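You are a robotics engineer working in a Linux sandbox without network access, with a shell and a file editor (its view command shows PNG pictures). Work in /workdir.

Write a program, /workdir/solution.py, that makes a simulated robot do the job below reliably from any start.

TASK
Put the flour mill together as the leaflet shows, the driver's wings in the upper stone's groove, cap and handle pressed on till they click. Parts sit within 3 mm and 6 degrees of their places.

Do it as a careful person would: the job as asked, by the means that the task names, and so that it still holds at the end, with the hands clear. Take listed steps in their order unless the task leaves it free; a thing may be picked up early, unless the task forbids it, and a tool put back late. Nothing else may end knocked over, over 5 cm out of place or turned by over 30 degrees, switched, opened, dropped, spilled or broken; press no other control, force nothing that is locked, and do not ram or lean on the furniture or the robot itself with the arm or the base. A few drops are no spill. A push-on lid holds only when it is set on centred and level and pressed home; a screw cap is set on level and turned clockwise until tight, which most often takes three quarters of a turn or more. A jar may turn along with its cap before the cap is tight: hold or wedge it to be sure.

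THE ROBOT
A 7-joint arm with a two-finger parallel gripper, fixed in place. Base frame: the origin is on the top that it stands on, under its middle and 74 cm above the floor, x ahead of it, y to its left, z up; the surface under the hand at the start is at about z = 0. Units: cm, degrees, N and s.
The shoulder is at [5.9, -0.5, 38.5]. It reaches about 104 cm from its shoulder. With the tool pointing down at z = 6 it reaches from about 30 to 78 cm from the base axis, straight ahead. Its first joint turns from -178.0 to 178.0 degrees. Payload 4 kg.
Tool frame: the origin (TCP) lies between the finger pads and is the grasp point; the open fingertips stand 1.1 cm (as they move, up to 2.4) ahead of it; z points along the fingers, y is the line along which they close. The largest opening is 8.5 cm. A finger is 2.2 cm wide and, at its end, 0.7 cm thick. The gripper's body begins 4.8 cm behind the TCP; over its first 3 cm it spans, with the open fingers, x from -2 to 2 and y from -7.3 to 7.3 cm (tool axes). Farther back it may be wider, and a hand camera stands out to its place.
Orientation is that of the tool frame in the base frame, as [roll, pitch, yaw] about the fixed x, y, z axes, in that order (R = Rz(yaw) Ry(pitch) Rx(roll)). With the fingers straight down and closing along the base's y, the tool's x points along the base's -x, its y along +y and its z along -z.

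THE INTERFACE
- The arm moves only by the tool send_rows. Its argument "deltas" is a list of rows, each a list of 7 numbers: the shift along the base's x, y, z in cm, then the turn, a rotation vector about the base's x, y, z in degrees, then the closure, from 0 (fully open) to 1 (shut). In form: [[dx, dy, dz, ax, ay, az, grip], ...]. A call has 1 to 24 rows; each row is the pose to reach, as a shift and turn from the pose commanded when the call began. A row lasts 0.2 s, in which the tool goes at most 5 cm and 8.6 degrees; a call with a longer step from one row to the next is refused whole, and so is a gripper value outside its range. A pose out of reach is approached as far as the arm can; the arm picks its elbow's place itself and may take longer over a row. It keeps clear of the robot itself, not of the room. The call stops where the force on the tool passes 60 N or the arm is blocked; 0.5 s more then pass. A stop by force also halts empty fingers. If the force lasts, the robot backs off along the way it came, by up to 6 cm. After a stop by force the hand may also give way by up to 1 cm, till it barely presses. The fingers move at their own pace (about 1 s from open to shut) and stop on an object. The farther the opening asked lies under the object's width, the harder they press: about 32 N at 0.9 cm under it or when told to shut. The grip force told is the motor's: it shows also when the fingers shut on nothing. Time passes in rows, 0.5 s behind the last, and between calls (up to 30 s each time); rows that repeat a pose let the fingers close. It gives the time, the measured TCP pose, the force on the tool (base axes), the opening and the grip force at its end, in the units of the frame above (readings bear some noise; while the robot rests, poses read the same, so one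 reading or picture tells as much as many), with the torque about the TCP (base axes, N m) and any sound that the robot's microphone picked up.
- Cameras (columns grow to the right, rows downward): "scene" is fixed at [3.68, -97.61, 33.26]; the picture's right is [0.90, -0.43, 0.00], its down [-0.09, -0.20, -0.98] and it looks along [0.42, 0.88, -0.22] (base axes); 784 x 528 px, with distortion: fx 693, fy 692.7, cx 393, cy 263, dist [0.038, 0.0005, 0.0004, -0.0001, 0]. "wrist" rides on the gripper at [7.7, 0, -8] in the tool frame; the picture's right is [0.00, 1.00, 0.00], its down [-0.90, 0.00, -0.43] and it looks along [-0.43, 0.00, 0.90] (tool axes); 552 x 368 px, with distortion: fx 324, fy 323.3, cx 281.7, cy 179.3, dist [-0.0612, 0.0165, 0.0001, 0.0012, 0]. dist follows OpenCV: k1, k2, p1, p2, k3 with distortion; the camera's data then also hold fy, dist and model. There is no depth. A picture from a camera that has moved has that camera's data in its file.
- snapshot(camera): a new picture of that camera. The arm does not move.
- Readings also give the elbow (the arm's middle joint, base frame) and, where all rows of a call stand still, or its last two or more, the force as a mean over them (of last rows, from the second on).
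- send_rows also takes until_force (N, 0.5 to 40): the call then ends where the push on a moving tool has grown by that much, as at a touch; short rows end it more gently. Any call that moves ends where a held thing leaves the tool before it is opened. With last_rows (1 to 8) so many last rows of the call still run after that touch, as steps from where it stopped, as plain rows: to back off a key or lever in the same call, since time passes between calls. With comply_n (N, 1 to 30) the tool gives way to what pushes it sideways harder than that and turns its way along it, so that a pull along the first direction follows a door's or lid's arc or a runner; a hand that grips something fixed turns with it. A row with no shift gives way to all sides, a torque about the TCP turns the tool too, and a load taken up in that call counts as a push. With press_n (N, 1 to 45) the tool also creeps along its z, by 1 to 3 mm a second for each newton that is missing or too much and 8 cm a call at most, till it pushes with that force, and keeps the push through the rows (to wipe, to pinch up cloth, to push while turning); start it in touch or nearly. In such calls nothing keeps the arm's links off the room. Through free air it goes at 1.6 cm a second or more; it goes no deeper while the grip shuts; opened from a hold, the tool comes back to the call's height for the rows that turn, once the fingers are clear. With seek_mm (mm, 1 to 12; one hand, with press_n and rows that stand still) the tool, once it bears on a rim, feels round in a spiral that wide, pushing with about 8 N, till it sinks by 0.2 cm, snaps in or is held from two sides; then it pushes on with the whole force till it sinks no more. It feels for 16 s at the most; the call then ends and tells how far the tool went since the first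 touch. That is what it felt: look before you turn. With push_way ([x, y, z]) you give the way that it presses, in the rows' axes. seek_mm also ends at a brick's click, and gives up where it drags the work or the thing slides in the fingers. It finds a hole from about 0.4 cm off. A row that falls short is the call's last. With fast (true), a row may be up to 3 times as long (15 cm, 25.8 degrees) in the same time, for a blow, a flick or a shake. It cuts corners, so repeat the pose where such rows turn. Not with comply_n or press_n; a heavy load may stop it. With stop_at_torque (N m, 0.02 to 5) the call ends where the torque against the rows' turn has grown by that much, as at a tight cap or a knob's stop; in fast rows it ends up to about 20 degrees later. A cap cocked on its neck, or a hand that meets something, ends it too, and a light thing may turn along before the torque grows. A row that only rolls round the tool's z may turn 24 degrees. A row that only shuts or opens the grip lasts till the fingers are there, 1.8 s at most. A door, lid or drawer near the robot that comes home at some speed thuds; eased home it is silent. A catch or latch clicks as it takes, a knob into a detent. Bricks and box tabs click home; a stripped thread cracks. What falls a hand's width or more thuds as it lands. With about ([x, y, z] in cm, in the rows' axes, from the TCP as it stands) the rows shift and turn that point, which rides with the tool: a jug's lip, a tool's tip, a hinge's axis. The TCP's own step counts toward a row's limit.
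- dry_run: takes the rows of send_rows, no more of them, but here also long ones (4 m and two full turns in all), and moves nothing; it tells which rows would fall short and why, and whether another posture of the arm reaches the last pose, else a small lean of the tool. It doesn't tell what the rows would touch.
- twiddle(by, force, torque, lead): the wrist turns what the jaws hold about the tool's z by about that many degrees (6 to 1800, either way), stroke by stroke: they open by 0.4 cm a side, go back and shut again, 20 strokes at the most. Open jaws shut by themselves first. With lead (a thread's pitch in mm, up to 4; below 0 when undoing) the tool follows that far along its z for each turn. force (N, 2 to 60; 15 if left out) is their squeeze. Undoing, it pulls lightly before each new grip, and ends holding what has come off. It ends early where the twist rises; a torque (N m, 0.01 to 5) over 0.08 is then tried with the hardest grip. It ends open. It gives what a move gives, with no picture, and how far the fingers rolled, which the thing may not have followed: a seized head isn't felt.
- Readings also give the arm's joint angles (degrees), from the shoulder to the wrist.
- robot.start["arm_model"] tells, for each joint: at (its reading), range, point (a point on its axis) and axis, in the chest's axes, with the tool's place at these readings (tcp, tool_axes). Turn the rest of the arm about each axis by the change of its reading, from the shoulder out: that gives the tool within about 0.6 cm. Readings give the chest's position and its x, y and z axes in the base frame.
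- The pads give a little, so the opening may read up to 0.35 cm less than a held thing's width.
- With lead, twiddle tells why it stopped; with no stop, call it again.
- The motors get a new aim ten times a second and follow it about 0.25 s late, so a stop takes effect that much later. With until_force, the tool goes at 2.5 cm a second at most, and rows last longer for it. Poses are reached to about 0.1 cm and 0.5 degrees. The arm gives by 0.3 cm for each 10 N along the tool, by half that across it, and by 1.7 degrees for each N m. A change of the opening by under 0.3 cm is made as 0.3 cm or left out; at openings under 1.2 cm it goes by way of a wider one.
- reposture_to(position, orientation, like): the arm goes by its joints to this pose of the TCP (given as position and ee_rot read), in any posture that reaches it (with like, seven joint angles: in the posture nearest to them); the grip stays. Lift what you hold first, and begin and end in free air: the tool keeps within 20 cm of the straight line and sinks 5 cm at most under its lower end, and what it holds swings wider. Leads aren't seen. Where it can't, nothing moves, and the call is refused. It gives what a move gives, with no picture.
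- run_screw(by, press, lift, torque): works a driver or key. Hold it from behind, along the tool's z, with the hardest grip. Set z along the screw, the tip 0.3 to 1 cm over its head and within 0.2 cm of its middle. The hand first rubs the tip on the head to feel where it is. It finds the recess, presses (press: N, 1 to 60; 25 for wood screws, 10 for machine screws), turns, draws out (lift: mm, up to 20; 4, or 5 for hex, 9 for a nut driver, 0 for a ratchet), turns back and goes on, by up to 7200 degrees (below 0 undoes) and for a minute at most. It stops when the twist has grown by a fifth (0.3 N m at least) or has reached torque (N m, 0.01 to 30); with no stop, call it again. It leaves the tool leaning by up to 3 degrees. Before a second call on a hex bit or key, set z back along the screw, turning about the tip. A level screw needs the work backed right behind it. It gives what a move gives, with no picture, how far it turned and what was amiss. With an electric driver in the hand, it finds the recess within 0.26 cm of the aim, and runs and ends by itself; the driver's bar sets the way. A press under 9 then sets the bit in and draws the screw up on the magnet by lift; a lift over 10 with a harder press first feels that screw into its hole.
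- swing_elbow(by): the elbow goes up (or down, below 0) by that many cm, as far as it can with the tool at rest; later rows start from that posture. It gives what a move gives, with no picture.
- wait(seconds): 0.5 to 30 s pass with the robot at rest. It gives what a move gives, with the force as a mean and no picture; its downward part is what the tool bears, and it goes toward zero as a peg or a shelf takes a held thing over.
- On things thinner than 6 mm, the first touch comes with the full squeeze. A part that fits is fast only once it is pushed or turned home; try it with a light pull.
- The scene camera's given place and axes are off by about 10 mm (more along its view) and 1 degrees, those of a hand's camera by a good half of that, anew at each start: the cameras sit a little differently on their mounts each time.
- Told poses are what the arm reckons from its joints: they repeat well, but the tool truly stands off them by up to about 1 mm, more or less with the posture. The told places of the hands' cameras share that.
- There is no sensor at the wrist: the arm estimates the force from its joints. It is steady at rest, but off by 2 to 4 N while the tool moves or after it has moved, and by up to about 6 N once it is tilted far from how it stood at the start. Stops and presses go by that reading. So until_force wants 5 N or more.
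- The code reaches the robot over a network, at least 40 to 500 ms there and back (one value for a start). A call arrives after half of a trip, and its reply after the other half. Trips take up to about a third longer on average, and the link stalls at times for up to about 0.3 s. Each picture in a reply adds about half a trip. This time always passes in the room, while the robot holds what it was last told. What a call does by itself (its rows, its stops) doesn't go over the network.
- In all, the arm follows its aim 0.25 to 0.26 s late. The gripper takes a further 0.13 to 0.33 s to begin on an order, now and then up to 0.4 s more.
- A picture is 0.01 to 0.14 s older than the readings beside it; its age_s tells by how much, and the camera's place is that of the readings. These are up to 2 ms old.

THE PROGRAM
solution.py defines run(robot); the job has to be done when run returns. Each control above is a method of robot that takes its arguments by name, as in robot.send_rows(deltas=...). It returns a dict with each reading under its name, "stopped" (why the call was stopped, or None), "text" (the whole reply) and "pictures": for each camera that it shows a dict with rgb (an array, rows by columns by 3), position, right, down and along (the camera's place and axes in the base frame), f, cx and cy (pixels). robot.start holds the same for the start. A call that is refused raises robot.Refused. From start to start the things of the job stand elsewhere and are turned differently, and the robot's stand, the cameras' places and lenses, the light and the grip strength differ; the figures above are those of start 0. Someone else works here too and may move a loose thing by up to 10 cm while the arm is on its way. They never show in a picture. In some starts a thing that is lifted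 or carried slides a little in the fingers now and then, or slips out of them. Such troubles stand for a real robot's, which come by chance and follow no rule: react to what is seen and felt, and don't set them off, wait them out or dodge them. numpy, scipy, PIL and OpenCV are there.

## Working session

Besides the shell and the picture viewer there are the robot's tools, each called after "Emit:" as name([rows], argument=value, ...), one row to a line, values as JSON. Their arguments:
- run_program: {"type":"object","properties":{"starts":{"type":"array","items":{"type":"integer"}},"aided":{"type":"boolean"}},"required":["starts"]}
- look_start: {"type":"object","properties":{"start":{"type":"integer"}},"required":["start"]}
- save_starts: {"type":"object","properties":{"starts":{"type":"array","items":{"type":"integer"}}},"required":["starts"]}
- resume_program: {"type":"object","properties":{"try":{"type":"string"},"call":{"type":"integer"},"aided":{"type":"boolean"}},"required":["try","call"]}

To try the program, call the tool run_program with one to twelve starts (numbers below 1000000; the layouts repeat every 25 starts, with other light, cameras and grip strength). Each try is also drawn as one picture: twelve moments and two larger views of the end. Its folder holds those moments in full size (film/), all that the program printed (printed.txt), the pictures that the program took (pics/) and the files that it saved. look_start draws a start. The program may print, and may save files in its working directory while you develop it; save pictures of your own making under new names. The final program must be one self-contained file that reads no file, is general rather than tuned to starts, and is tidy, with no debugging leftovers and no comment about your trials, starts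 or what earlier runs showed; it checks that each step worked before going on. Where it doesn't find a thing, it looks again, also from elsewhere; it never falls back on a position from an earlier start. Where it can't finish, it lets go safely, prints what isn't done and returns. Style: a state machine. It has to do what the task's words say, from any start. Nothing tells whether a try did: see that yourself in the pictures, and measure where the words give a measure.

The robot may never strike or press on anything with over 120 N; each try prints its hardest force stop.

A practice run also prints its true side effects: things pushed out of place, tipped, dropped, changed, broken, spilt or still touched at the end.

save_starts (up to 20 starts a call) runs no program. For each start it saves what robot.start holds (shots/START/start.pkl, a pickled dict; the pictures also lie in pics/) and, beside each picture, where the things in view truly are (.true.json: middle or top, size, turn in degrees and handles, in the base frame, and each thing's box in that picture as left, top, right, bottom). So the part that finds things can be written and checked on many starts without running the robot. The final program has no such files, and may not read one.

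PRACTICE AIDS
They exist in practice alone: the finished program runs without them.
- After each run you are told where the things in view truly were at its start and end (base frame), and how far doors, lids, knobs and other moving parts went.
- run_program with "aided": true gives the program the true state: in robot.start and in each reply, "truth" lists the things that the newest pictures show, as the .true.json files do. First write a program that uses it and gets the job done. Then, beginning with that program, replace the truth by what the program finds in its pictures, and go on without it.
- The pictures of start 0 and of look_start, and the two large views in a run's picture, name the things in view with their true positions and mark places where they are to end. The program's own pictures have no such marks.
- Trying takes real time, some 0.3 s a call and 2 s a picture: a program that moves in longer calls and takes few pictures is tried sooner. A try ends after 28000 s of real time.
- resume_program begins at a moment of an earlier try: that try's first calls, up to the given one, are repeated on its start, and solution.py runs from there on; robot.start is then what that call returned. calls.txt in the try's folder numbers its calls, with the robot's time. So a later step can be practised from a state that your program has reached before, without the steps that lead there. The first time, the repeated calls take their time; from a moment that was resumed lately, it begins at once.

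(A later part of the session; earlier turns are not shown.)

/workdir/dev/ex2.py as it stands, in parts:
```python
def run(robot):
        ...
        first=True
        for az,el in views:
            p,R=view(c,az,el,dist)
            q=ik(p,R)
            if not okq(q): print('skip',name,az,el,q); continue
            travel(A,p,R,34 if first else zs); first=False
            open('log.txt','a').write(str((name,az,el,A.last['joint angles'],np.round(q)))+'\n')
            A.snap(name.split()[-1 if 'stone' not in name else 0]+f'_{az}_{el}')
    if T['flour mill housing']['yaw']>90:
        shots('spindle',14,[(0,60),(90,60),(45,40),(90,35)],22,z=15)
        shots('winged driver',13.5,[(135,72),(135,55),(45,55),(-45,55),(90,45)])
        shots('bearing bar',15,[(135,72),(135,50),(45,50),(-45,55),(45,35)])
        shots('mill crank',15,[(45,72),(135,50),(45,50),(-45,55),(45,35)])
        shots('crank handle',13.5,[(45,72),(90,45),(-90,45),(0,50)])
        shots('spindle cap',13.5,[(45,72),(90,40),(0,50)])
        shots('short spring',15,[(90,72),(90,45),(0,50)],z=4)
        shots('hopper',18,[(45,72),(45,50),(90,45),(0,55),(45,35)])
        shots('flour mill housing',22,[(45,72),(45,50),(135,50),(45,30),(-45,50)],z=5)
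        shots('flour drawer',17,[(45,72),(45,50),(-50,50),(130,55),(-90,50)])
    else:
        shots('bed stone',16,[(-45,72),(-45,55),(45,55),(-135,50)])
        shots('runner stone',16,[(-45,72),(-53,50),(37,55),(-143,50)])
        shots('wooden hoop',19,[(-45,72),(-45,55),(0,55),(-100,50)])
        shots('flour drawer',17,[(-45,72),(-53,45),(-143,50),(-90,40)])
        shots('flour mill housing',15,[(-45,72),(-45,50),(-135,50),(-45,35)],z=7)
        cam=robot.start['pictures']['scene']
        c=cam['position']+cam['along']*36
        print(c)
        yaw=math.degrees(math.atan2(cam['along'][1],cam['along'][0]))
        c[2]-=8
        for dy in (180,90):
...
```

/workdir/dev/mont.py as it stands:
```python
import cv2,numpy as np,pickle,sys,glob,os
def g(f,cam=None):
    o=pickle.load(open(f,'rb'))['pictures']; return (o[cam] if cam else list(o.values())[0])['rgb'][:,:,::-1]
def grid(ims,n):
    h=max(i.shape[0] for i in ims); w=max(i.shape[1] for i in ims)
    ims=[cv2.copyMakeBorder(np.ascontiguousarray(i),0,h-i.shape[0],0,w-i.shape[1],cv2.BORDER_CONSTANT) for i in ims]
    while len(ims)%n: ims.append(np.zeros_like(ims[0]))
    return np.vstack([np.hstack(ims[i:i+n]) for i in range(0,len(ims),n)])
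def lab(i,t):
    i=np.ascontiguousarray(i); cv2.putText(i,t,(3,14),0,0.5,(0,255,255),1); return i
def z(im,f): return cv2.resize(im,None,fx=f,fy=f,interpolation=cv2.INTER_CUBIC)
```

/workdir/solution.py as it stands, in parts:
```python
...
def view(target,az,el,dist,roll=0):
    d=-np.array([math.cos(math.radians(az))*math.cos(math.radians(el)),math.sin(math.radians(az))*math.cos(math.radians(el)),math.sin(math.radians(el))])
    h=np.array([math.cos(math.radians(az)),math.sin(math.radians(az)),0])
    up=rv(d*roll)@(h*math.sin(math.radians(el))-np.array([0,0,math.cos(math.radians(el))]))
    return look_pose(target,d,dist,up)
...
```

View /workdir/tmp/g.png

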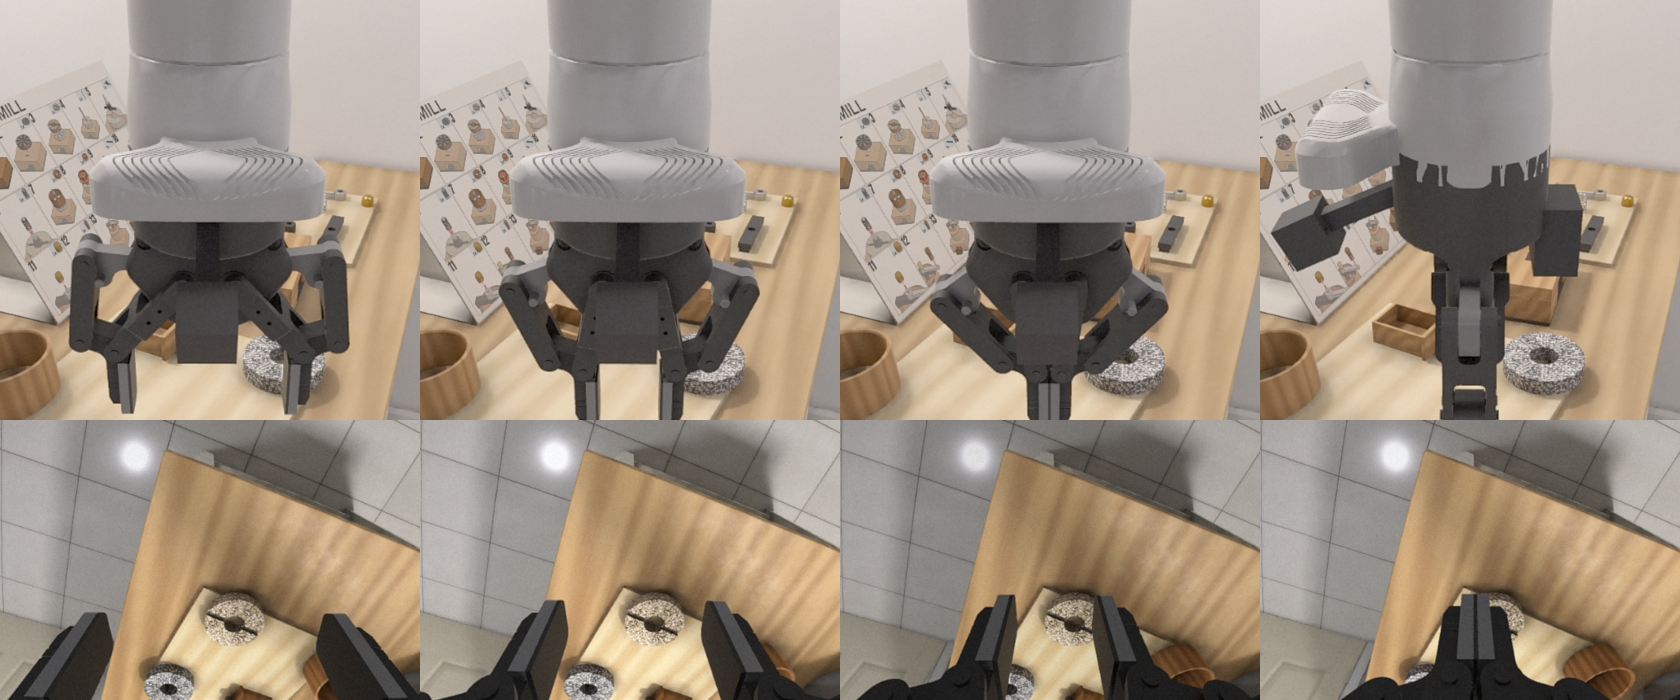

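```bash
mkdir -p /workdir/src; cd /workdir
cat > src/a_math.py <<'E'
import math

import cv2
import numpy as np
from scipy.spatial.transform import Rotation

# ----------------------------------------------------------------------------
# Poses: 4 x 4 matrices, in cm and degrees
# ----------------------------------------------------------------------------

X, Y, Z = np.eye(3)


def unit(v):
    v = np.asarray(v, float)
    return v / np.maximum(np.linalg.norm(v, axis=-1, keepdims=True), 1e-12)


def pose(place=(0, 0, 0), axes=None):
    out = np.eye(4)
    out[:3, 3] = place
    if axes is not None:
        out[:3, :3] = axes
    return out


def shift(x=0.0, y=0.0, z=0.0):
    return pose((x, y, z))


def turn(x=0.0, y=0.0, z=0.0):
    """The turn by a rotation vector."""
    return pose(axes=cv2.Rodrigues(np.radians([float(x), float(y), float(z)]))[0])


def inverse(a):
    return pose(-a[:3, :3].T @ a[:3, 3], a[:3, :3].T)


def apply(a, points):
    return np.asarray(points, float) @ a[:3, :3].T + a[:3, 3]


def rotvec(a):
    return Rotation.from_matrix(a[:3, :3]).as_rotvec(degrees=True)


def nudged(a, step, about=None):
    """The pose a, turned by step[3:] about a point (its origin) and shifted by step[:3]."""
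    about = a[:3, 3] if about is None else np.asarray(about, float)
    return pose(about + step[:3]) @ turn(*step[3:]) @ pose(-about) @ a


def change(a, b):
    """The step that takes the pose a to the pose b."""
    return np.r_[b[:3, 3] - a[:3, 3], rotvec(b @ inverse(a))]


def angle(u, v):
    return math.degrees(math.acos(np.clip(unit(u) @ unit(v), -1, 1)))


def heading(v):
    return math.degrees(math.atan2(v[1], v[0]))


def wrap(degrees, period=360.0):
    return (degrees + period / 2) % period - period / 2


def swing(u, v):
    """The least turn that takes the direction u to v."""
    return turn(*(unit(np.cross(u, v)) * angle(u, v)))
E
cat > src/b_shape.py <<'E'


# ----------------------------------------------------------------------------
# Shapes
# ----------------------------------------------------------------------------

class Shape:
    """A body made of flat four-cornered faces, with the edges between them."""

    def __init__(self, corners, faces, stuff, edges, sides, marks):
        self.corners, self.faces, self.stuff = corners, faces, stuff
        self.edges, self.sides, self.marks = edges, sides, marks
        quads = corners[faces]
        across = np.cross(quads[:, 2] - quads[:, 0], quads[:, 3] - quads[:, 1])
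        self.areas = np.linalg.norm(across, axis=1) / 2
        self.normals = unit(across)
        self.offsets = (self.normals * quads[:, 0]).sum(1)
        bend = (self.normals[sides[:, 0]] * self.normals[sides[:, 1]]).sum(1)
        self.sharp = (bend < 0.88) & marks
        self.middle = (corners.min(0) + corners.max(0)) / 2
        self.radius = np.linalg.norm(corners - self.middle, axis=1).max()

    def __add__(self, other):
        corners, faces = len(self.corners), len(self.faces)
        return Shape(np.vstack([self.corners, other.corners]),
                     np.vstack([self.faces, other.faces + corners]),
                     np.r_[self.stuff, other.stuff],
                     np.vstack([self.edges, other.edges + corners]),
                     np.vstack([self.sides, other.sides + faces]),
                     np.r_[self.marks, other.marks])

    def moved(self, by):
        return Shape(apply(by, self.corners), self.faces, self.stuff, self.edges, self.sides, self.marks)

    def scatter(self, count):
        """Points spread evenly over the surface, and the face of each."""
        k = np.arange(count) + 0.5
        face = np.searchsorted(np.cumsum(self.areas) / self.areas.sum(), k / count)
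        u, v = (k * 0.7548777 % 1)[:, None], (k * 0.5698403 % 1)[:, None]
        q = self.corners[self.faces[face]]
        return (q[:, 0] * (1 - u) + q[:, 1] * u) * (1 - v) + (q[:, 3] * (1 - u) + q[:, 2] * u) * v, face


def sweep(outline, profile, stuff, plain=()):
    """A closed profile of (scale, z) pairs, swept round an outline. Rings in plain show no edge."""
    n, m = len(outline), len(profile)
    corners = np.array([(x * r, y * r, z) for r, z in profile for x, y in outline], float)
    i, j = (a.ravel() for a in np.mgrid[:m, :n])
    here, beside, above = i * n + j, i * n + (j + 1) % n, (i + 1) % m * n + j
    faces = np.c_[here, beside, (i + 1) % m * n + (j + 1) % n, above]
    edges = np.r_[np.c_[here, beside], np.c_[here, above]]
    sides = np.r_[np.c_[here, (i - 1) % m * n + j], np.c_[here, i * n + (j - 1) % n]]
    radii = np.array([r for r, _ in profile])
    real = np.r_[radii[i] > 0, radii[i] + radii[(i + 1) % m] > 0]
    marks = np.r_[~np.isin(i, plain), np.ones(n * m, bool)]
    return Shape(corners, faces, np.full(n * m, stuff), edges[real], sides[real], marks[real])


def lathe(profile, stuff, count=32, plain=()):
    """A turned body; its profile of (radius, z) goes up on the outside."""
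    turns = np.arange(count) * 2 * math.pi / count
    return sweep(np.c_[np.cos(turns), np.sin(turns)], profile, stuff, plain)


def disc(radius, low, high, stuff):
    return lathe([(0, low), (radius, low), (radius, high), (0, high)], stuff, 24)


def box(xs, ys, zs, stuff):
    a, b = (xs[1] - xs[0]) / 2, (ys[1] - ys[0]) / 2
    body = sweep([(a, -b), (a, b), (-a, b), (-a, -b)], [(0, zs[0]), (1, zs[0]), (1, zs[1]), (0, zs[1])], stuff)
    return body.moved(shift(xs[0] + a, ys[0] + b))


def both(size):
    return -size / 2, size / 2
E
cat > src/d_view.py <<'E'


# ----------------------------------------------------------------------------
# Pictures, and fitting shapes to their edges
# ----------------------------------------------------------------------------

class View:
    """One picture of the hand camera, with what is known to stand in its way."""

    def __init__(self, picture, tool, mount):
        self.rgb = np.asarray(picture["rgb"], np.float32)[:, :, :3]
        self.size = np.array(self.rgb.shape[1::-1])
        self.focal = np.array([picture["f"], picture.get("fy", picture["f"])], float)
        self.centre = np.array([picture["cx"], picture["cy"]], float)
        self.lens = np.asarray(picture.get("dist", np.zeros(5)), float)
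        self.tool = tool
        self.screens = []
        self.mounted(mount)
        red, green, blue = cv2.split(self.rgb)
        self.tones = cv2.merge([(red + green + blue) / 3, (red - blue) * 0.9, (red + blue - 2 * green) * 0.9])

    def mounted(self, mount):
        self.camera = self.tool @ mount
        self.from_base = inverse(self.camera)
        self.eye = self.camera[:3, 3]

    def pixels(self, points):
        p = apply(self.from_base, points)
        depth = np.maximum(p[..., 2], 0.5)
        x, y = np.clip(p[..., 0] / depth, -1.5, 1.5), np.clip(p[..., 1] / depth, -1.5, 1.5)
        k1, k2, p1, p2, k3 = self.lens
        rr = x * x + y * y
        gain = 1 + rr * (k1 + rr * (k2 + rr * k3))
        bent = np.stack([x * gain + 2 * p1 * x * y + p2 * (rr + 2 * x * x),
                         y * gain + p1 * (rr + 2 * y * y) + 2 * p2 * x * y], -1)
        return bent * self.focal + self.centre

    def framed(self, pixels, margin=3):
        return ((pixels > margin) & (pixels < self.size - 1 - margin)).all(-1)

    def open_to(self, points):
        """Which points are in the picture and not behind the fingers or other known things."""
        seen = self.framed(self.pixels(points))
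        for shape, at in self.screens:
            local = inverse(at)
            seen[seen] = ~hidden(shape, apply(local, self.eye), apply(local, points[seen]))
        return seen


def hidden(shape, eye, points, slack=0.06):
    """Which points lie behind the shape, seen from the eye."""
    out = np.zeros(len(points), bool)
    rays = points - eye
    reach = np.linalg.norm(rays, axis=1)
    rays = rays / reach[:, None]
    near = np.linalg.norm(np.cross(rays, shape.middle - eye), axis=1) < shape.radius
    if not near.any():
        return out
    height = shape.normals @ eye - shape.offsets
    front = (height > 1e-6) & (shape.areas > 1e-9)
    quads = shape.corners[shape.faces[front]] - eye
    rays32 = rays[near].astype(np.float32)
    hit = rays32 @ -shape.normals[front].T.astype(np.float32) * (reach[near, None] - slack) > height[front]
    for k in range(4):
        wall = unit(np.cross(quads[:, k], quads[:, (k + 1) % 4]))
        hit &= rays32 @ wall.T.astype(np.float32) <= -1e-6 * np.abs(wall).sum(1)
    out[near] = hit.any(1)
    return out


def sample(image, pixels):
    flat = np.ascontiguousarray(pixels, np.float32).reshape(len(pixels), -1, 2)
    taken = cv2.remap(image, flat, None, cv2.INTER_LINEAR, borderMode=cv2.BORDER_REPLICATE)
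    return taken.reshape(pixels.shape[:-1] + image.shape[2:])


def outline(shape, at, view, spacing=3.0):
    """Points on the edges that the view should show, and their directions, in the shape's frame."""
    eye = apply(inverse(at), view.eye)
    facing = (shape.normals @ eye > shape.offsets)[shape.sides]
    shown = np.flatnonzero((facing[:, 0] != facing[:, 1]) | (shape.sharp & facing.any(1)))
    ends = shape.corners[shape.edges[shown]]
    pixels = view.pixels(apply(at, ends))
    lengths = np.minimum(np.linalg.norm(pixels[:, 1] - pixels[:, 0], axis=1), 600) + 1e-9
    total = np.cumsum(lengths)
    along = np.arange(spacing / 2, total[-1], spacing)
    edge = np.searchsorted(total, along)
    share = 1 - (total[edge] - along) / lengths[edge]
    ways = ends[edge, 1] - ends[edge, 0]
    points = ends[edge, 0] + ways * share[:, None]
    keep = view.open_to(apply(at, points))
    keep[keep] = ~hidden(shape, eye, points[keep])
    return points[keep], unit(ways[keep]), shown[edge[keep]], share[keep]


def across(view, points, ways):
    """The pixels of edge points and the picture's directions across the edges there."""
    pixels = view.pixels(points)
    along = unit(view.pixels(points + 0.05 * ways) - pixels)
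    return pixels, np.c_[along[:, 1], -along[:, 0]]


def contrast(view, pixels, normals, reach, blend):
    """How sharply the picture changes at steps of half a pixel across each edge point."""
    steps = np.arange(-reach - 1, reach + 1.01, 0.5)
    sideways = np.arange(-blend, blend + 0.01, 1.0)
    tangents = np.c_[-normals[:, 1], normals[:, 0]]
    grid = (pixels[:, None, None] + steps[:, None, None] * normals[:, None, None]
            + sideways[:, None] * tangents[:, None, None])
    tones = sample(view.tones, grid).mean(2)
    slope = (tones[:, 4:] - tones[:, :-4] + tones[:, 3:-1] - tones[:, 1:-3]) / 3
    level = (tones[:, 4:, 0] + tones[:, :-4, 0]) / 2
    return steps[2:-2], np.linalg.norm(slope, axis=2) * np.sqrt(140 / (level + 20))


def pulls(view, pixels, normals, spread, blend):
    """For each edge point, the way to the picture's likeliest edge near it, and the trust in that."""
    steps, strength = contrast(view, pixels, normals, math.ceil(2.5 * spread) + 1, blend)
    left, here, right = strength[:, :-2], strength[:, 1:-1], strength[:, 2:]
    peak = (here >= left) & (here > right)
    places = steps[1:-1] + 0.25 * (left - right) / np.minimum(left + right - 2 * here, -1e-6) * peak
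    odds = peak * here ** 3 / (here ** 2.5 + 5.0 ** 2.5) * np.exp(-0.5 * (places / spread) ** 2)
    total = odds.sum(1) + 1e-9
    mean = (odds * places).sum(1) / total
    scatter = (odds * (places - mean[:, None]) ** 2).sum(1) / total
    return mean, total / (total + 1.0) / (1 + 4 * scatter / spread ** 2)


def slopes(view, points, normals, about):
    """How each edge point moves across its edge for a step of its body (cm and degrees)."""
    local = apply(view.from_base, points)
    scaled = normals * view.focal
    push = np.c_[scaled, -(scaled * local[:, :2]).sum(1) / local[:, 2]] / local[:, 2:] @ view.camera[:3, :3].T
    return np.c_[push, np.radians(np.cross(points - about, push))]
E
cat > dev/models0.py <<'E'
WOOD,STEEL,DARK,COPPER,BRASS,GREY,SAND,PALE,OAK=range(9)
def m_housing(w=17.0,yb=7.25,yf=9.25,top=6.2,base=0.5,br=1.6,bt=1.25,bz=6.6,hr=0.7,sw=2.8,s0=4.9,s1=3.9,ow=5.8,oz=3.7):
    return (box(both(w),(-yf,yb),(base,top),OAK)+box(both(w),(-yf,yb),(0,base),DARK)
      +lathe([(hr,top),(br,top),(br,bz),(bt,7.0),(hr,7.0)],STEEL)
      +box(both(sw),(-s0,-s1),(top,top+0.01),DARK)+box(both(ow),(-yf-0.01,-yf),(base,oz),DARK))
def m_bed(r=5.0,h=1.75,t=2.2): return lathe([(h,0),(r,0),(r,t),(h,t)],GREY,48)
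def m_runner(r=5.0,h=1.75,t=2.2,g=1.0): return lathe([(h,0),(r,0),(r,t),(h,t)],SAND,48)+box((h,r),both(g),(t,t+.01),SAND)+box((-r,-h),both(g),(t,t+.01),SAND)
def m_hoop(r=5.85,i=5.25,t=5.4): return lathe([(i,0),(r,0),(r,t),(i,t)],WOOD,48)
def m_hopper(r=5.2,i=4.9,z1=3.4,z2=3.4,h=2.0,hz=0.8,f=5.85,f0=0.5,f1=0.8): return lathe([(h,f0),(f,f0),(f,f1),(h+.6,f1+.01),(r,z1),(r,4.6),(i,4.6),(i,z2),(h,hz)],COPPER,48)
def m_driver(r=1.15,t=2.4,l=7.2,w=0.7,z0=0.1,z1=0.8,s=1.0): return disc(r,0,t,DARK)+box(both(l),both(w),(z0,z1),DARK)+box(both(s),both(s),(t,t+.01),DARK)
def m_bar(l=11.4,w=2.2,z0=0.7,t=1.7,h=0.75,fw=1.8,f0=5.3): return box(both(l),both(w),(z0,t),DARK)+disc(h,t,t+.01,DARK)+box((f0,l/2),both(fw),(0,z0),DARK)+box((-l/2,-f0),both(fw),(0,z0),DARK)
def m_crank(r=1.15,t=1.3,e=9.25,w=1.6,z0=0.2,z1=0.9,px=8.4,pr=0.4,pt=0.25,pz=2.6,s=1.0): return disc(r,0,t,STEEL)+box((0.5,e),both(w),(z0,z1),STEEL)+box(both(s),both(s),(t,t+.01),DARK)+lathe([(0,z1),(pr,z1),(pr,pz),(pt,2.9),(0,2.9)],STEEL,24).moved(shift(px))
def m_cap(r=1.1,z1=1.3,r2=0.95,z2=1.7,r3=0.55): return lathe([(0,0),(r,0),(r,z1),(r2,z2),(r3,2.0),(0,2.0)],BRASS,plain=(2,3,4))
def m_handle(r0=0.95,r1=1.05,z1=2.1,r2=1.3,z2=3.6,r3=1.2,z3=4.2,r4=0.7): return lathe([(0,0),(r0,0),(r1,z1),(r2,z2),(r3,z3),(r4,4.6),(0,4.6)],WOOD,plain=(2,3,4,5))
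def m_spring(r=1.05,i=0.88,t=3.1): return lathe([(i,0),(r,0),(r,t),(i,t)],STEEL)
def m_spindle(s=0.95,z0=3.5,z1=14.0,fr=0.45,tr=0.4,tz=15.2,tt=0.22): return box(both(s),both(s),(z0,z1),STEEL)+lathe([(0,0),(0.25,0),(fr,0.3),(fr,z0),(0,z0)],STEEL,24)+lathe([(0,z1),(tr,z1),(tr,tz),(tt,15.5),(0,15.5)],STEEL,24)
def m_drawer(w=5.5,l=7.7,h=3.1,t=0.35,fl=0.4,fw=6.6,ft=0.6,fh=3.7,kr=0.85,k0=1.3,k1=2.4,kz=1.85,kn=0.4,kc=0.25):
    body=sweep([(1,-1),(1,1),(-1,1),(-1,-1)],[(0,0),(1,0),(1,h),(0.9,h),(0.9,fl),(0,fl)],WOOD)
    c=body.corners; s=np.sign(c[:,:2]); inner=(np.abs(c[:,0])<0.95)[:,None]
    c[:,:2]=s*(np.array([w/2,l/2])-inner*t); c[:,1]+=l/2; c[(inner[:,0])&(s[:,1]<0),1]=0.01
    body=body.moved(np.eye(4))
    return body+box(both(fw),(-ft,0),(0,fh),WOOD)+lathe([(0,ft),(kn,ft),(kn,k0),(kr,k0),(kr,k1-kc),(kr-kc,k1),(0,k1)],DARK,24).moved(shift(z=kz)@turn(x=90))
E
cat > dev/measure.py <<'E'
import sys,pickle,glob,inspect,os,json
sys.path.insert(0,'/workdir/dev')
from mont import grid,lab,z
for f in ('src/a_math.py','src/b_shape.py','src/d_view.py','dev/models0.py'): exec(open('/workdir/'+f).read())
np.set_printoptions(precision=3,suppress=True,linewidth=170)
def campose(c): 
    R=Rotation.from_matrix(np.c_[c['right'],c['down'],c['along']]).as_matrix(); return pose(c['position'],R)
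def told_mount(st):
    m=st['arm_model']; T=pose(st['position'],Rotation.from_matrix(np.array(m['tool_axes']).T).as_matrix())
    return inverse(T)@campose(st['pictures']['wrist'])
if __name__=='__main__':
    for s in range(13):
        M=told_mount(pickle.load(open(f'/workdir/shots/{s}/start.pkl','rb'))); print(s,M[:3,3],M[:3,2],M[:3,0])
E
python3 dev/measure.py
```

```text
0 [ 7.717  0.008 -8.063] [-0.431  0.001  0.903] [ 0.     1.    -0.001]
1 [ 7.645 -0.032 -8.075] [-0.43   0.     0.903] [-0.001  1.    -0.001]
2 [ 7.655  0.054 -8.125] [-0.431 -0.001  0.902] [0.001 1.    0.002]
3 [ 7.707  0.072 -8.121] [-0.431  0.     0.902] [0.001 1.    0.   ]
4 [ 7.642 -0.028 -8.098] [-0.43  -0.001  0.903] [0.    1.    0.001]
5 [ 7.703  0.082 -8.098] [-0.43   0.     0.903] [-0.001  1.    -0.001]
6 [ 7.74   0.04  -8.089] [-0.431  0.     0.902] [0.001 1.    0.   ]
7 [ 7.619 -0.005 -8.091] [-0.43  -0.001  0.903] [0.001 1.    0.002]
8 [ 7.707  0.053 -8.132] [-0.431  0.     0.902] [-0.  1. -0.]
9 [ 7.63  0.01 -8.08] [-0.431  0.001  0.902] [ 0.002  1.    -0.   ]
10 [ 7.75  -0.053 -8.109] [-0.429 -0.001  0.903] [-0.001  1.     0.   ]
11 [ 7.675 -0.038 -8.065] [-0.43   0.     0.903] [0.001 1.    0.   ]
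12 [ 7.769 -0.015 -8.15 ] [-0.43  -0.     0.903] [0. 1. 0.]
```

```bash
cd /workdir; cat > dev/measure2.py <<'E'
from measure import *
NOM=pose([7.68,0.01,-8.1],turn(y=-25.5)[:3,:3]@np.array([[0,-1,0],[1,0,0],[0,0,1.]]))
PARTS={'housing':('flour mill housing',m_housing),'bed':('bed stone',m_bed),'runner':('runner stone',m_runner),'hoop':('wooden hoop',m_hoop),'hopper':('hopper',m_hopper),'driver':('winged driver',m_driver),'bar':('bearing bar',m_bar),'crank':('mill crank',m_crank),'cap':('spindle cap',m_cap),'handle':('crank handle',m_handle),'spring':('short spring',m_spring),'spindle':('spindle',m_spindle),'drawer':('flour drawer',m_drawer)}
def defaults(fn): return {k:v.default for k,v in inspect.signature(fn).parameters.items()}
def load(run,start):
    T={}
    for f in glob.glob(f'/workdir/shots/{start}/pics/*.true.json'):
        for t in json.load(open(f))['things']: T[t['name']]=t
    out={}
    fingers=box(both(2.4),(4.2,5.6),(-4,1.2),DARK)+box(both(2.4),(-5.6,-4.2),(-4,1.2),DARK)
    for k,(n,fn) in PARTS.items():
        fs=sorted(glob.glob(f'/workdir/runs/{run}/{k}_*.pkl'))
        if not fs: continue
        vs=[]
        for f in fs:
            c=pickle.load(open(f,'rb'))['pictures']['wrist']; v=View(c,campose(c)@inverse(NOM),NOM); v.screens=[(fingers,v.tool)]; v.name=os.path.basename(f)[:-4]; vs.append(v)
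        t=T[n]; sh=fn(); R=turn(z=t['yaw'])
        if k=='handle': R=turn(z=INIT.get('handle',0))@turn(y=85)
        at=pose(t['centre'])@R@pose(-sh.middle)
        out[k]=dict(views=vs,at=at,fn=fn,dims=defaults(fn),true=t)
    return out
INIT={'handle':0}
def joint(D,mount,spreads,free_mount=True,free_dims=False,keys=None,fixed={},upright=()):
    keys=keys or list(D)
    for sp in spreads:
        idx={};n=6
        for k in keys:
            names=[d for d in D[k]['dims'] if free_dims and d not in fixed.get(k,())]; idx[k]=(n,names); n+=6+len(names)
        H=np.zeros((n,n));g=np.zeros(n);res={}
        for k in keys:
            d=D[k]; sh=d['fn'](**d['dims']); o,names=idx[k]
            dv=[(d['fn'](**{**d['dims'],m:d['dims'][m]+1e-3}).corners-sh.corners)/1e-3 for m in names]
            c=apply(d['at'],sh.middle); rr=[]
            for v in d['views']:
                v.mounted(mount)
                P,W,e,s=outline(sh,d['at'],v)
                if len(P)==0: continue
                Pw=apply(d['at'],P); px,nr=across(v,Pw,W@d['at'][:3,:3].T)
                r,w=pulls(v,px,nr,sp,5 if k in('bed','runner') else 2)
                J=np.zeros((len(P),n)); S=slopes(v,Pw,nr,c); J[:,o:o+6]=S
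                Sm=slopes(v,Pw,nr,v.eye); Rt=v.tool[:3,:3]
                if free_mount: J[:,:3]=-Sm[:,:3]@Rt; J[:,3:6]=-Sm[:,3:]@Rt
                for i,dd in enumerate(dv):
                    m=dd[sh.edges[e,0]]*(1-s[:,None])+dd[sh.edges[e,1]]*s[:,None]
                    J[:,o+6+i]=((m@d['at'][:3,:3].T)*S[:,:3]).sum(1)
                w=w/(1+(r/sp)**2)
                H+=J.T@(J*w[:,None]); g+=J.T@(w*r); rr.append(np.sqrt((w*r*r).sum()/w.sum()))
            res[k]=np.round(rr,2)
            if k in upright:
                H[o+3,o+3]+=1e5;H[o+4,o+4]+=1e5
        step=np.linalg.solve(H+np.eye(n)*(30 if free_dims else 1),g)*1.3
        mount=nudged(mount,step[:6])
        for k in keys:
            d=D[k];o,names=idx[k]; sh=d['fn'](**d['dims'])
            d['at']=nudged(d['at'],step[o:o+6],apply(d['at'],sh.middle))
            for i,m in enumerate(names): d['dims'][m]+=step[o+6+i]
    return mount,res
def show(D,keys,out,f=2.2,n=5,half=None):
    ims=[]
    for k in keys:
        d=D[k]; sh=d['fn'](**d['dims'])
        for v in d['views']:
            px=v.pixels(apply(d['at'],outline(sh,d['at'],v,4)[0])); lo=px.min(0);hi=px.max(0); c=(lo+hi)/2; h=max(hi-lo)/2+8; s=330/(2*h)
            M=np.array([[-s,0,165+s*c[0]],[0,-s,165+s*c[1]]])
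            im=cv2.warpAffine(v.rgb[:,:,::-1].astype(np.uint8),M,(330,330),flags=cv2.INTER_CUBIC)
            for p in px@M[:,:2].T+M[:,2]: cv2.circle(im,tuple(np.round(p*16).astype(int)),10,(0,255,0),-1,cv2.LINE_AA,4)
            ims.append(lab(im,v.name))
    cv2.imwrite(out,grid(ims,n))
def report(D,res):
    for k,d in D.items():
        if k not in res: continue
        sh=d['fn'](**d['dims']); print(k,apply(d['at'],sh.middle)-d['true']['centre'],'yaw %.1f tilt %.1f'%(wrap(heading(d['at'][:3,0])-d['true']['yaw']),angle(d['at'][:3,2],Z)),res[k],{a:round(float(b),2) for a,b in d['dims'].items()})
if __name__=='__main__':
    D=load('008_start5',5); D['drawer']['at']=D['drawer']['at']
    up=[k for k in D if k!='handle']
    mount,res=joint(D,NOM,[10,10,8,8,6,6,4,4,3,3,2,2],keys=['driver','bar','cap','crank'],upright=up)
    print(change(NOM,mount)); report(D,res)
    mount,res=joint(D,mount,[5,5,4,4,3,3,2,2],free_mount=False,upright=up)
    fixed={'housing':('yb',),'drawer':('fl',),'spindle':('z0','fr'),'driver':('t',),'bar':('t',),'hopper':()}
    mount,res=joint(D,mount,[3,3,3,3,3,2,2,2,2,2,1.5,1.5,1.5,1,1,1,1],free_dims=True,upright=up,fixed=fixed)
    print(change(NOM,mount)); report(D,res)
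    pickle.dump(({k:(d['at'],d['dims']) for k,d in D.items()},mount),open('/workdir/tmp/fit5.pkl','wb'))
    show(D,['housing','hopper','drawer','crank'],'/workdir/tmp/m.png')
    show(D,['driver','bar','cap','handle','spring','spindle'],'/workdir/tmp/m2.png',n=6)
E
cd dev; time python3 measure2.py
```

```text
[-0.135  0.215  1.385  0.644 -0.891  0.162]
driver [-0.118  0.095  0.06 ] yaw -0.4 tilt 0.0 [0.98 0.84 1.   0.7  0.7 ] {'r': 1.15, 't': 2.4, 'l': 7.2, 'w': 0.7, 'z0': 0.1, 'z1': 0.8, 's': 1.0}
bar [-0.152  0.104 -0.003] yaw -0.5 tilt 0.0 [0.46 0.46 0.38 0.38 0.43] {'l': 11.4, 'w': 2.2, 'z0': 0.7, 't': 1.7, 'h': 0.75, 'fw': 1.8, 'f0': 5.3}
crank [-0.021 -0.043 -0.049] yaw -0.7 tilt 0.0 [0.75 0.86 0.75 0.85 0.96] {'r': 1.15, 't': 1.3, 'e': 9.25, 'w': 1.6, 'z0': 0.2, 'z1': 0.9, 'px': 8.4, 'pr': 0.4, 'pt': 0.25, 'pz': 2.6, 's': 1.0}
cap [-0.078  0.089  0.003] yaw 1.2 tilt 0.0 [0.56 0.54 0.41] {'r': 1.1, 'z1': 1.3, 'r2': 0.95, 'z2': 1.7, 'r3': 0.55}
[ 0.109  0.136  0.717  0.475 -0.601 -0.348]
housing [-0.12   0.091  0.072] yaw -0.1 tilt 0.1 [0.33 0.26 0.3  0.27 0.33] {'w': 17.54, 'yb': 7.25, 'yf': 9.8, 'top': 6.14, 'base': -0.14, 'br': 1.74, 'bt': 1.46, 'bz': 6.54, 'hr': 0.78, 'sw': 2.87, 's0': 5.36, 's1': 4.34, 'ow': 5.78, 'oz': 4.19}
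hopper [-0.048  0.057  0.489] yaw -0.3 tilt 0.0 [0.36 0.29 0.27 0.25 0.28] {'r': 5.22, 'i': 4.89, 'z1': 3.23, 'z2': 3.27, 'h': 2.07, 'hz': 0.61, 'f': 6.11, 'f0': 0.66, 'f1': 0.67}
driver [-0.128  0.09   0.154] yaw 0.1 tilt 0.0 [0.4  0.4  0.49 0.35 0.51] {'r': 1.26, 't': 2.4, 'l': 7.6, 'w': 0.83, 'z0': 0.08, 'z1': 0.71, 's': 0.98}
bar [-0.158  0.107  0.06 ] yaw 0.1 tilt 0.0 [0.3  0.24 0.34 0.23 0.25] {'l': 11.96, 'w': 2.3, 'z0': 0.69, 't': 1.7, 'h': 0.74, 'fw': 1.88, 'f0': 5.55}
crank [-0.059  0.018 -0.047] yaw 0.1 tilt 0.0 [0.41 0.42 0.38 0.38 0.49] {'r': 1.23, 't': 1.53, 'e': 9.62, 'w': 1.62, 'z0': -0.32, 'z1': 0.73, 'px': 8.63, 'pr': 0.41, 'pt': 0.27, 'pz': 2.6, 's': 0.98}
cap [-0.08   0.095 -0.023] yaw 1.7 tilt 0.0 [0.47 0.47 0.3 ] {'r': 1.14, 'z1': 1.42, 'r2': 1.05, 'z2': 1.74, 'r3': 0.76}
handle [-0.296  0.113  0.016] yaw 169.6 tilt 85.7 [0.43 0.54 0.25 0.36] {'r0': 1.06, 'r1': 1.16, 'z1': 2.2, 'r2': 1.37, 'z2': 3.55, 'r3': 1.27, 'z3': 4.42, 'r4': 1.09}
spring [-0.055  0.156  0.178] yaw -0.5 tilt 0.0 [0.36 0.36 0.39] {'r': 0.93, 'i': 0.9, 't': 2.37}
spindle [-0.1    0.064  0.155] yaw 0.3 tilt 0.0 [0.4  0.44 0.32 0.41] {'s': 0.91, 'z0': 3.5, 'z1': 14.21, 'fr': 0.45, 'tr': 0.37, 'tz': 15.26, 'tt': 0.23}
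drawer [-0.03   0.172  0.002] yaw 0.2 tilt 0.0 [0.3  0.26 0.3  0.42 0.45] {'w': 5.84, 'l': 8.15, 'h': 3.29, 't': 0.4, 'fl': 0.4, 'fw': 6.85, 'ft': 0.59, 'fh': 3.83, 'kr': 0.91, 'k0': 1.35, 'k1': 2.39, 'kz': 2.05, 'kn': 0.51, 'kc': 0.16}
real	0m11.849s
user	0m20.726s
sys	0m0.541s
```

View /workdir/tmp/m.png

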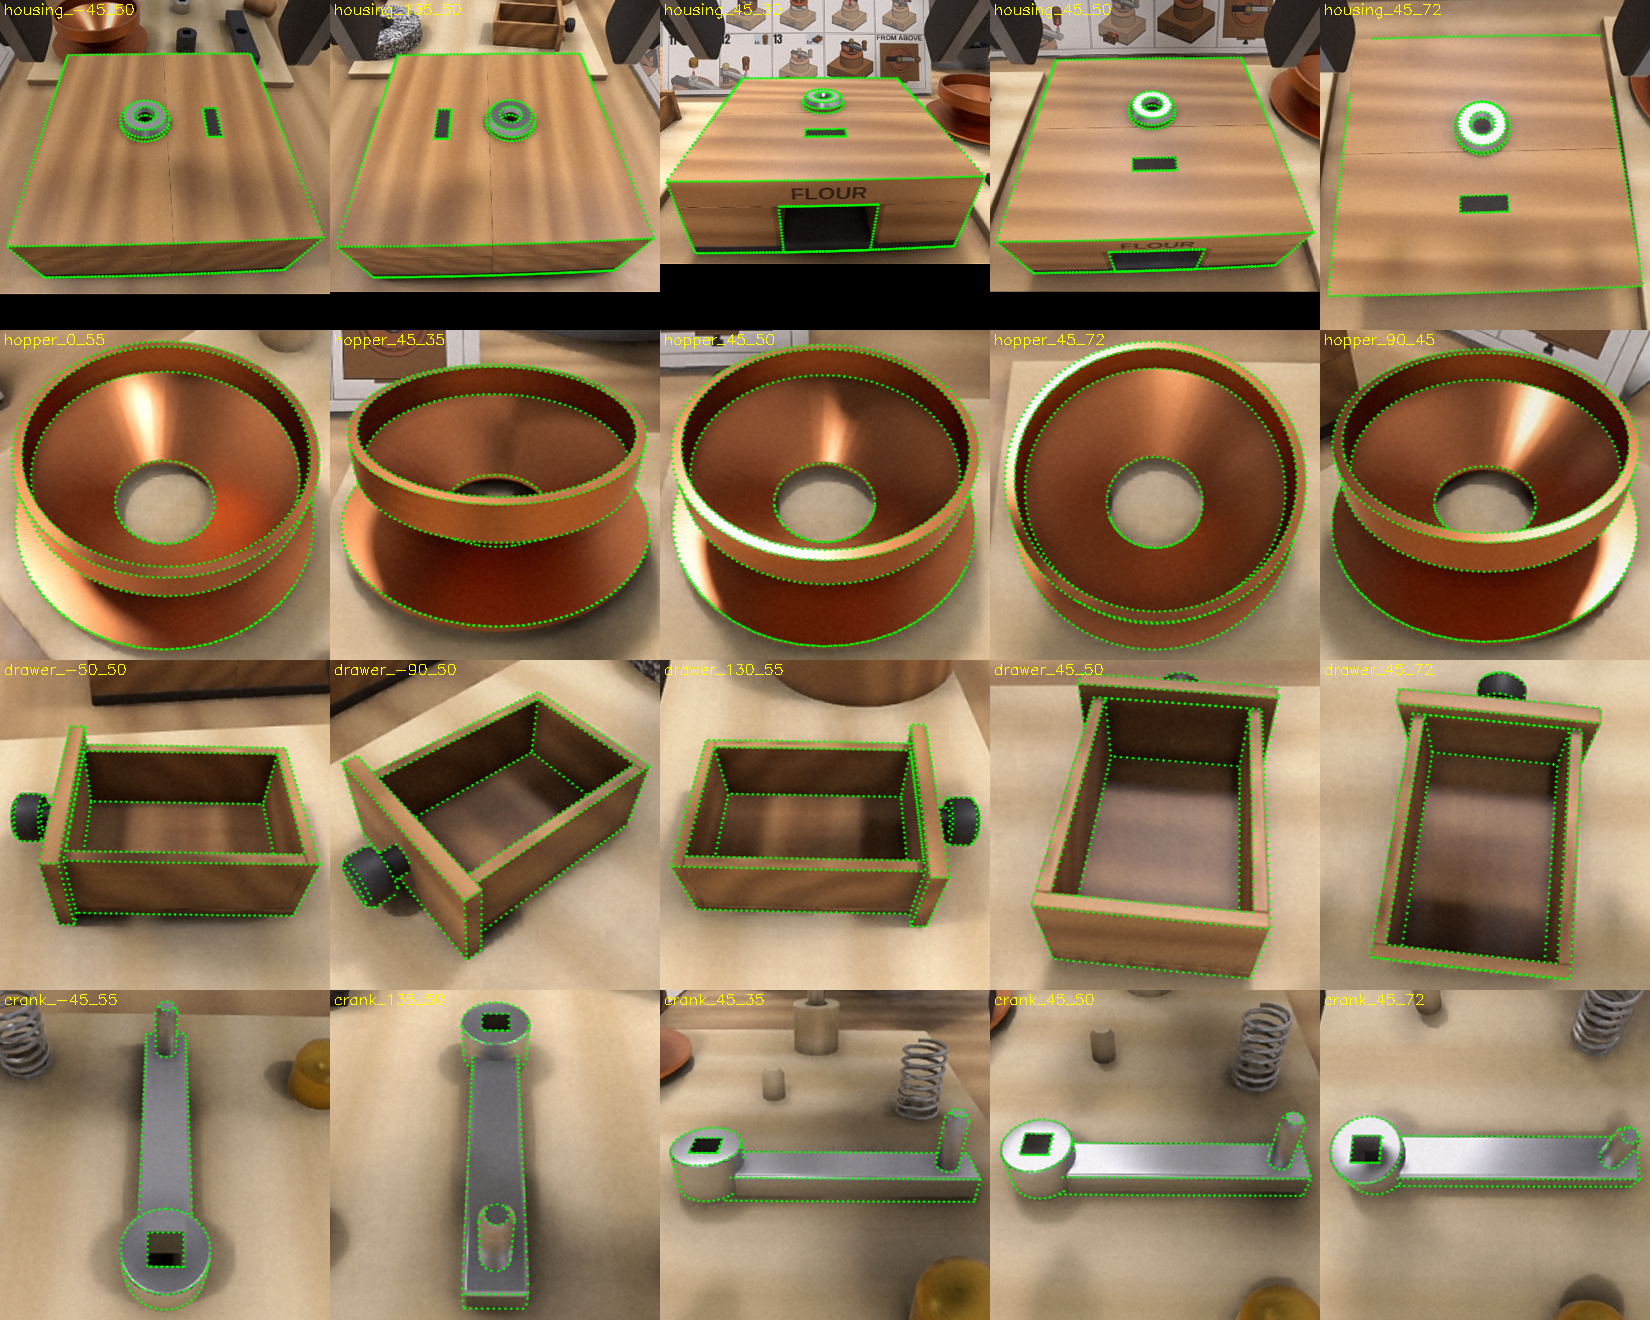

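```bash
cd /workdir/dev; python3 - <<'E'
s=open('models0.py').read()
s=s.replace("def m_housing(w=17.0,yb=7.25,yf=9.25,top=6.2,base=0.5,br=1.6,bt=1.25,bz=6.6,hr=0.7,sw=2.8,s0=4.9,s1=3.9,ow=5.8,oz=3.7):","def m_housing(w=17.0,yb=7.0,top=6.2,base=0.6,br=1.68,bt=1.4,bz=6.55,hr=0.75,sw=2.8,s0=5.2,s1=4.2,ow=5.6,oz=4.2):\n    yf=16.5-yb")
s=s.replace("def m_hopper(r=5.2,i=4.9,z1=3.4,z2=3.4,h=2.0,hz=0.8,f=5.85,f0=0.5,f1=0.8)","def m_hopper(r=5.0,i=4.7,z1=3.3,z2=3.3,h=2.0,hz=0.7,f=5.85,f0=0.5,f1=0.8)")
s=s.replace("def m_spring(r=1.05,i=0.88,t=3.1)","def m_spring(r=1.0,i=0.85,t=3.1)")
s=s.replace("z0=0.2,z1=0.9,px=8.4","z0=0.0,z1=0.8,px=8.4").replace("def m_crank(r=1.15,t=1.3","def m_crank(r=1.15,t=1.5")
open('models0.py','w').write(s)
s=open('measure2.py').read()
i=s.index("    D=load('008_start5',5)")
s=s[:i]+'''    D=load('008_start5',5); D['hopper']['at']=pose(D['hopper']['true']['centre'])@shift(z=-2.3)
    up=[k for k in D if k!='handle']
    mount=nudged(NOM,np.array([0.0,0.15,1.2,0.5,-0.7,-0.2]))
    mount,res=joint(D,mount,[4,4,3,3,2,2],upright=up)
    fixed={'housing':('w',),'drawer':('fl','fw'),'spindle':('z0','fr'),'driver':('t','l'),'bar':('t','l'),'hopper':('f',),'crank':('z0',),'spring':('t',)}
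    mount,res=joint(D,mount,[3,3,2,2,2,2,2,1.5,1.5,1.5,1.5,1,1,1,1,1,1,1,1],free_dims=True,upright=up,fixed=fixed)
    print(change(NOM,mount)); report(D,res)
    show(D,['driver','bar','cap','handle','spring','spindle'],'/workdir/tmp/m2.png',n=6)
    D5=D
    D=load('008_start2',2)
    for k in ('housing','drawer'): D[k]['dims']=dict(D5[k]['dims'])
    D['hoop']['at']=pose(D['hoop']['true']['centre'])@turn(*(np.array([-1,0.3,0])*6))@shift(z=-2.7)
    mount,res=joint(D,NOM,[10,10,8,8,6,6,4,4,3,3,2,2],keys=['housing','drawer'],upright=up)
    mount,res=joint(D,mount,[6,6,6,4,4,4,3,3,2,2],upright=up+['bed','runner'],free_mount=False)
    fixed={'housing':('w','base','ow','oz'),'drawer':('fl','fw'),'bed':('r','t'),'runner':('r','t'),'hoop':('r',)}
    mount,res=joint(D,mount,[3,3,2,2,2,2,2,1.5,1.5,1.5,1.5,1,1,1,1],free_dims=True,upright=up+['bed','runner'],fixed=fixed)
    print(change(NOM,mount)); report(D,res)
    show(D,['bed','runner','hoop'],'/workdir/tmp/m.png',n=6)
'''
open('measure2.py','w').write(s)
E
python3 measure2.py
```

```text
[-0.2    0.131  1.308  0.475 -0.579 -0.343]
housing [-0.116  0.093  0.118] yaw -0.1 tilt 0.1 [0.33 0.27 0.33 0.27 0.32] {'w': 17.0, 'yb': 7.01, 'top': 6.14, 'base': 0.7, 'br': 1.69, 'bt': 1.41, 'bz': 6.52, 'hr': 0.75, 'sw': 2.78, 's0': 5.19, 's1': 4.2, 'ow': 5.61, 'oz': 4.24}
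hopper [-0.047  0.061  0.418] yaw -135.2 tilt 0.0 [0.37 0.37 0.33 0.28 0.33] {'r': 5.01, 'i': 4.7, 'z1': 3.29, 'z2': 3.32, 'h': 1.98, 'hz': 0.77, 'f': 5.85, 'f0': 0.63, 'f1': 0.8}
driver [-0.123  0.089  0.093] yaw 0.1 tilt 0.0 [0.39 0.36 0.5  0.28 0.42] {'r': 1.19, 't': 2.4, 'l': 7.2, 'w': 0.78, 'z0': 0.19, 'z1': 0.8, 's': 0.93}
bar [-0.152  0.104  0.024] yaw 0.1 tilt 0.0 [0.29 0.23 0.36 0.22 0.25] {'l': 11.4, 'w': 2.19, 'z0': 0.73, 't': 1.7, 'h': 0.71, 'fw': 1.75, 'f0': 5.34}
crank [-0.067  0.024  0.08 ] yaw 0.1 tilt 0.0 [0.46 0.42 0.41 0.37 0.47] {'r': 1.17, 't': 1.56, 'e': 9.19, 'w': 1.54, 'z0': 0.0, 'z1': 0.79, 'px': 8.22, 'pr': 0.39, 'pt': 0.26, 'pz': 2.59, 's': 0.93}
cap [-0.08   0.093  0.031] yaw 0.3 tilt 0.0 [0.47 0.5  0.31] {'r': 1.09, 'z1': 1.35, 'r2': 0.99, 'z2': 1.66, 'r3': 0.57}
handle [-0.177  0.11   0.022] yaw 170.0 tilt 85.8 [0.51 0.53 0.23 0.35] {'r0': 1.0, 'r1': 1.1, 'z1': 2.12, 'r2': 1.3, 'z2': 3.39, 'r3': 1.2, 'z3': 4.21, 'r4': 0.74}
spring [-0.069  0.032 -0.031] yaw -0.0 tilt 0.0 [0.4  0.46 0.4 ] {'r': 0.91, 'i': 0.91, 't': 3.1}
spindle [-0.096  0.063  0.077] yaw 0.2 tilt 0.0 [0.4  0.46 0.34 0.42] {'s': 0.86, 'z0': 3.5, 'z1': 14.27, 'fr': 0.45, 'tr': 0.35, 'tz': 15.27, 'tt': 0.22}
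drawer [-0.029  0.167  0.005] yaw 0.2 tilt 0.0 [0.3  0.26 0.3  0.43 0.46] {'w': 5.6, 'l': 7.82, 'h': 3.17, 't': 0.38, 'fl': 0.4, 'fw': 6.6, 'ft': 0.57, 'fh': 3.68, 'kr': 0.87, 'k0': 1.29, 'k1': 2.29, 'kz': 1.99, 'kn': 0.48, 'kc': 0.16}
[-0.718 -0.108  1.488 -0.235 -0.313 -0.557]
housing [ 0.049 -0.027  0.093] yaw 0.5 tilt 0.0 [0.31 0.4  0.44 0.28] {'w': 17.0, 'yb': 6.98, 'top': 6.17, 'base': 0.7, 'br': 1.7, 'bt': 1.41, 'bz': 6.56, 'hr': 0.75, 'sw': 2.78, 's0': 5.19, 's1': 4.21, 'ow': 5.61, 'oz': 4.24}
bed [0.096 0.044 0.092] yaw 0.7 tilt 0.0 [0.47 0.41 0.45 0.43] {'r': 5.0, 'h': 1.79, 't': 2.2}
runner [0.006 0.052 0.093] yaw 0.6 tilt 0.0 [0.39 0.34 0.41 0.4 ] {'r': 5.0, 'h': 1.78, 't': 2.2, 'g': 0.9}
hoop [ 0.041 -0.027  0.173] yaw 31.8 tilt 7.5 [0.34 0.31 0.34] {'r': 5.85, 'i': 5.39, 't': 5.36}
drawer [0.072 0.015 0.041] yaw 0.6 tilt 0.0 [0.38 0.25 0.32 0.31] {'w': 5.61, 'l': 7.82, 'h': 3.15, 't': 0.39, 'fl': 0.4, 'fw': 6.6, 'ft': 0.55, 'fh': 3.66, 'kr': 0.88, 'k0': 1.32, 'k1': 2.28, 'kz': 1.98, 'kn': 0.47, 'kc': 0.2}
```

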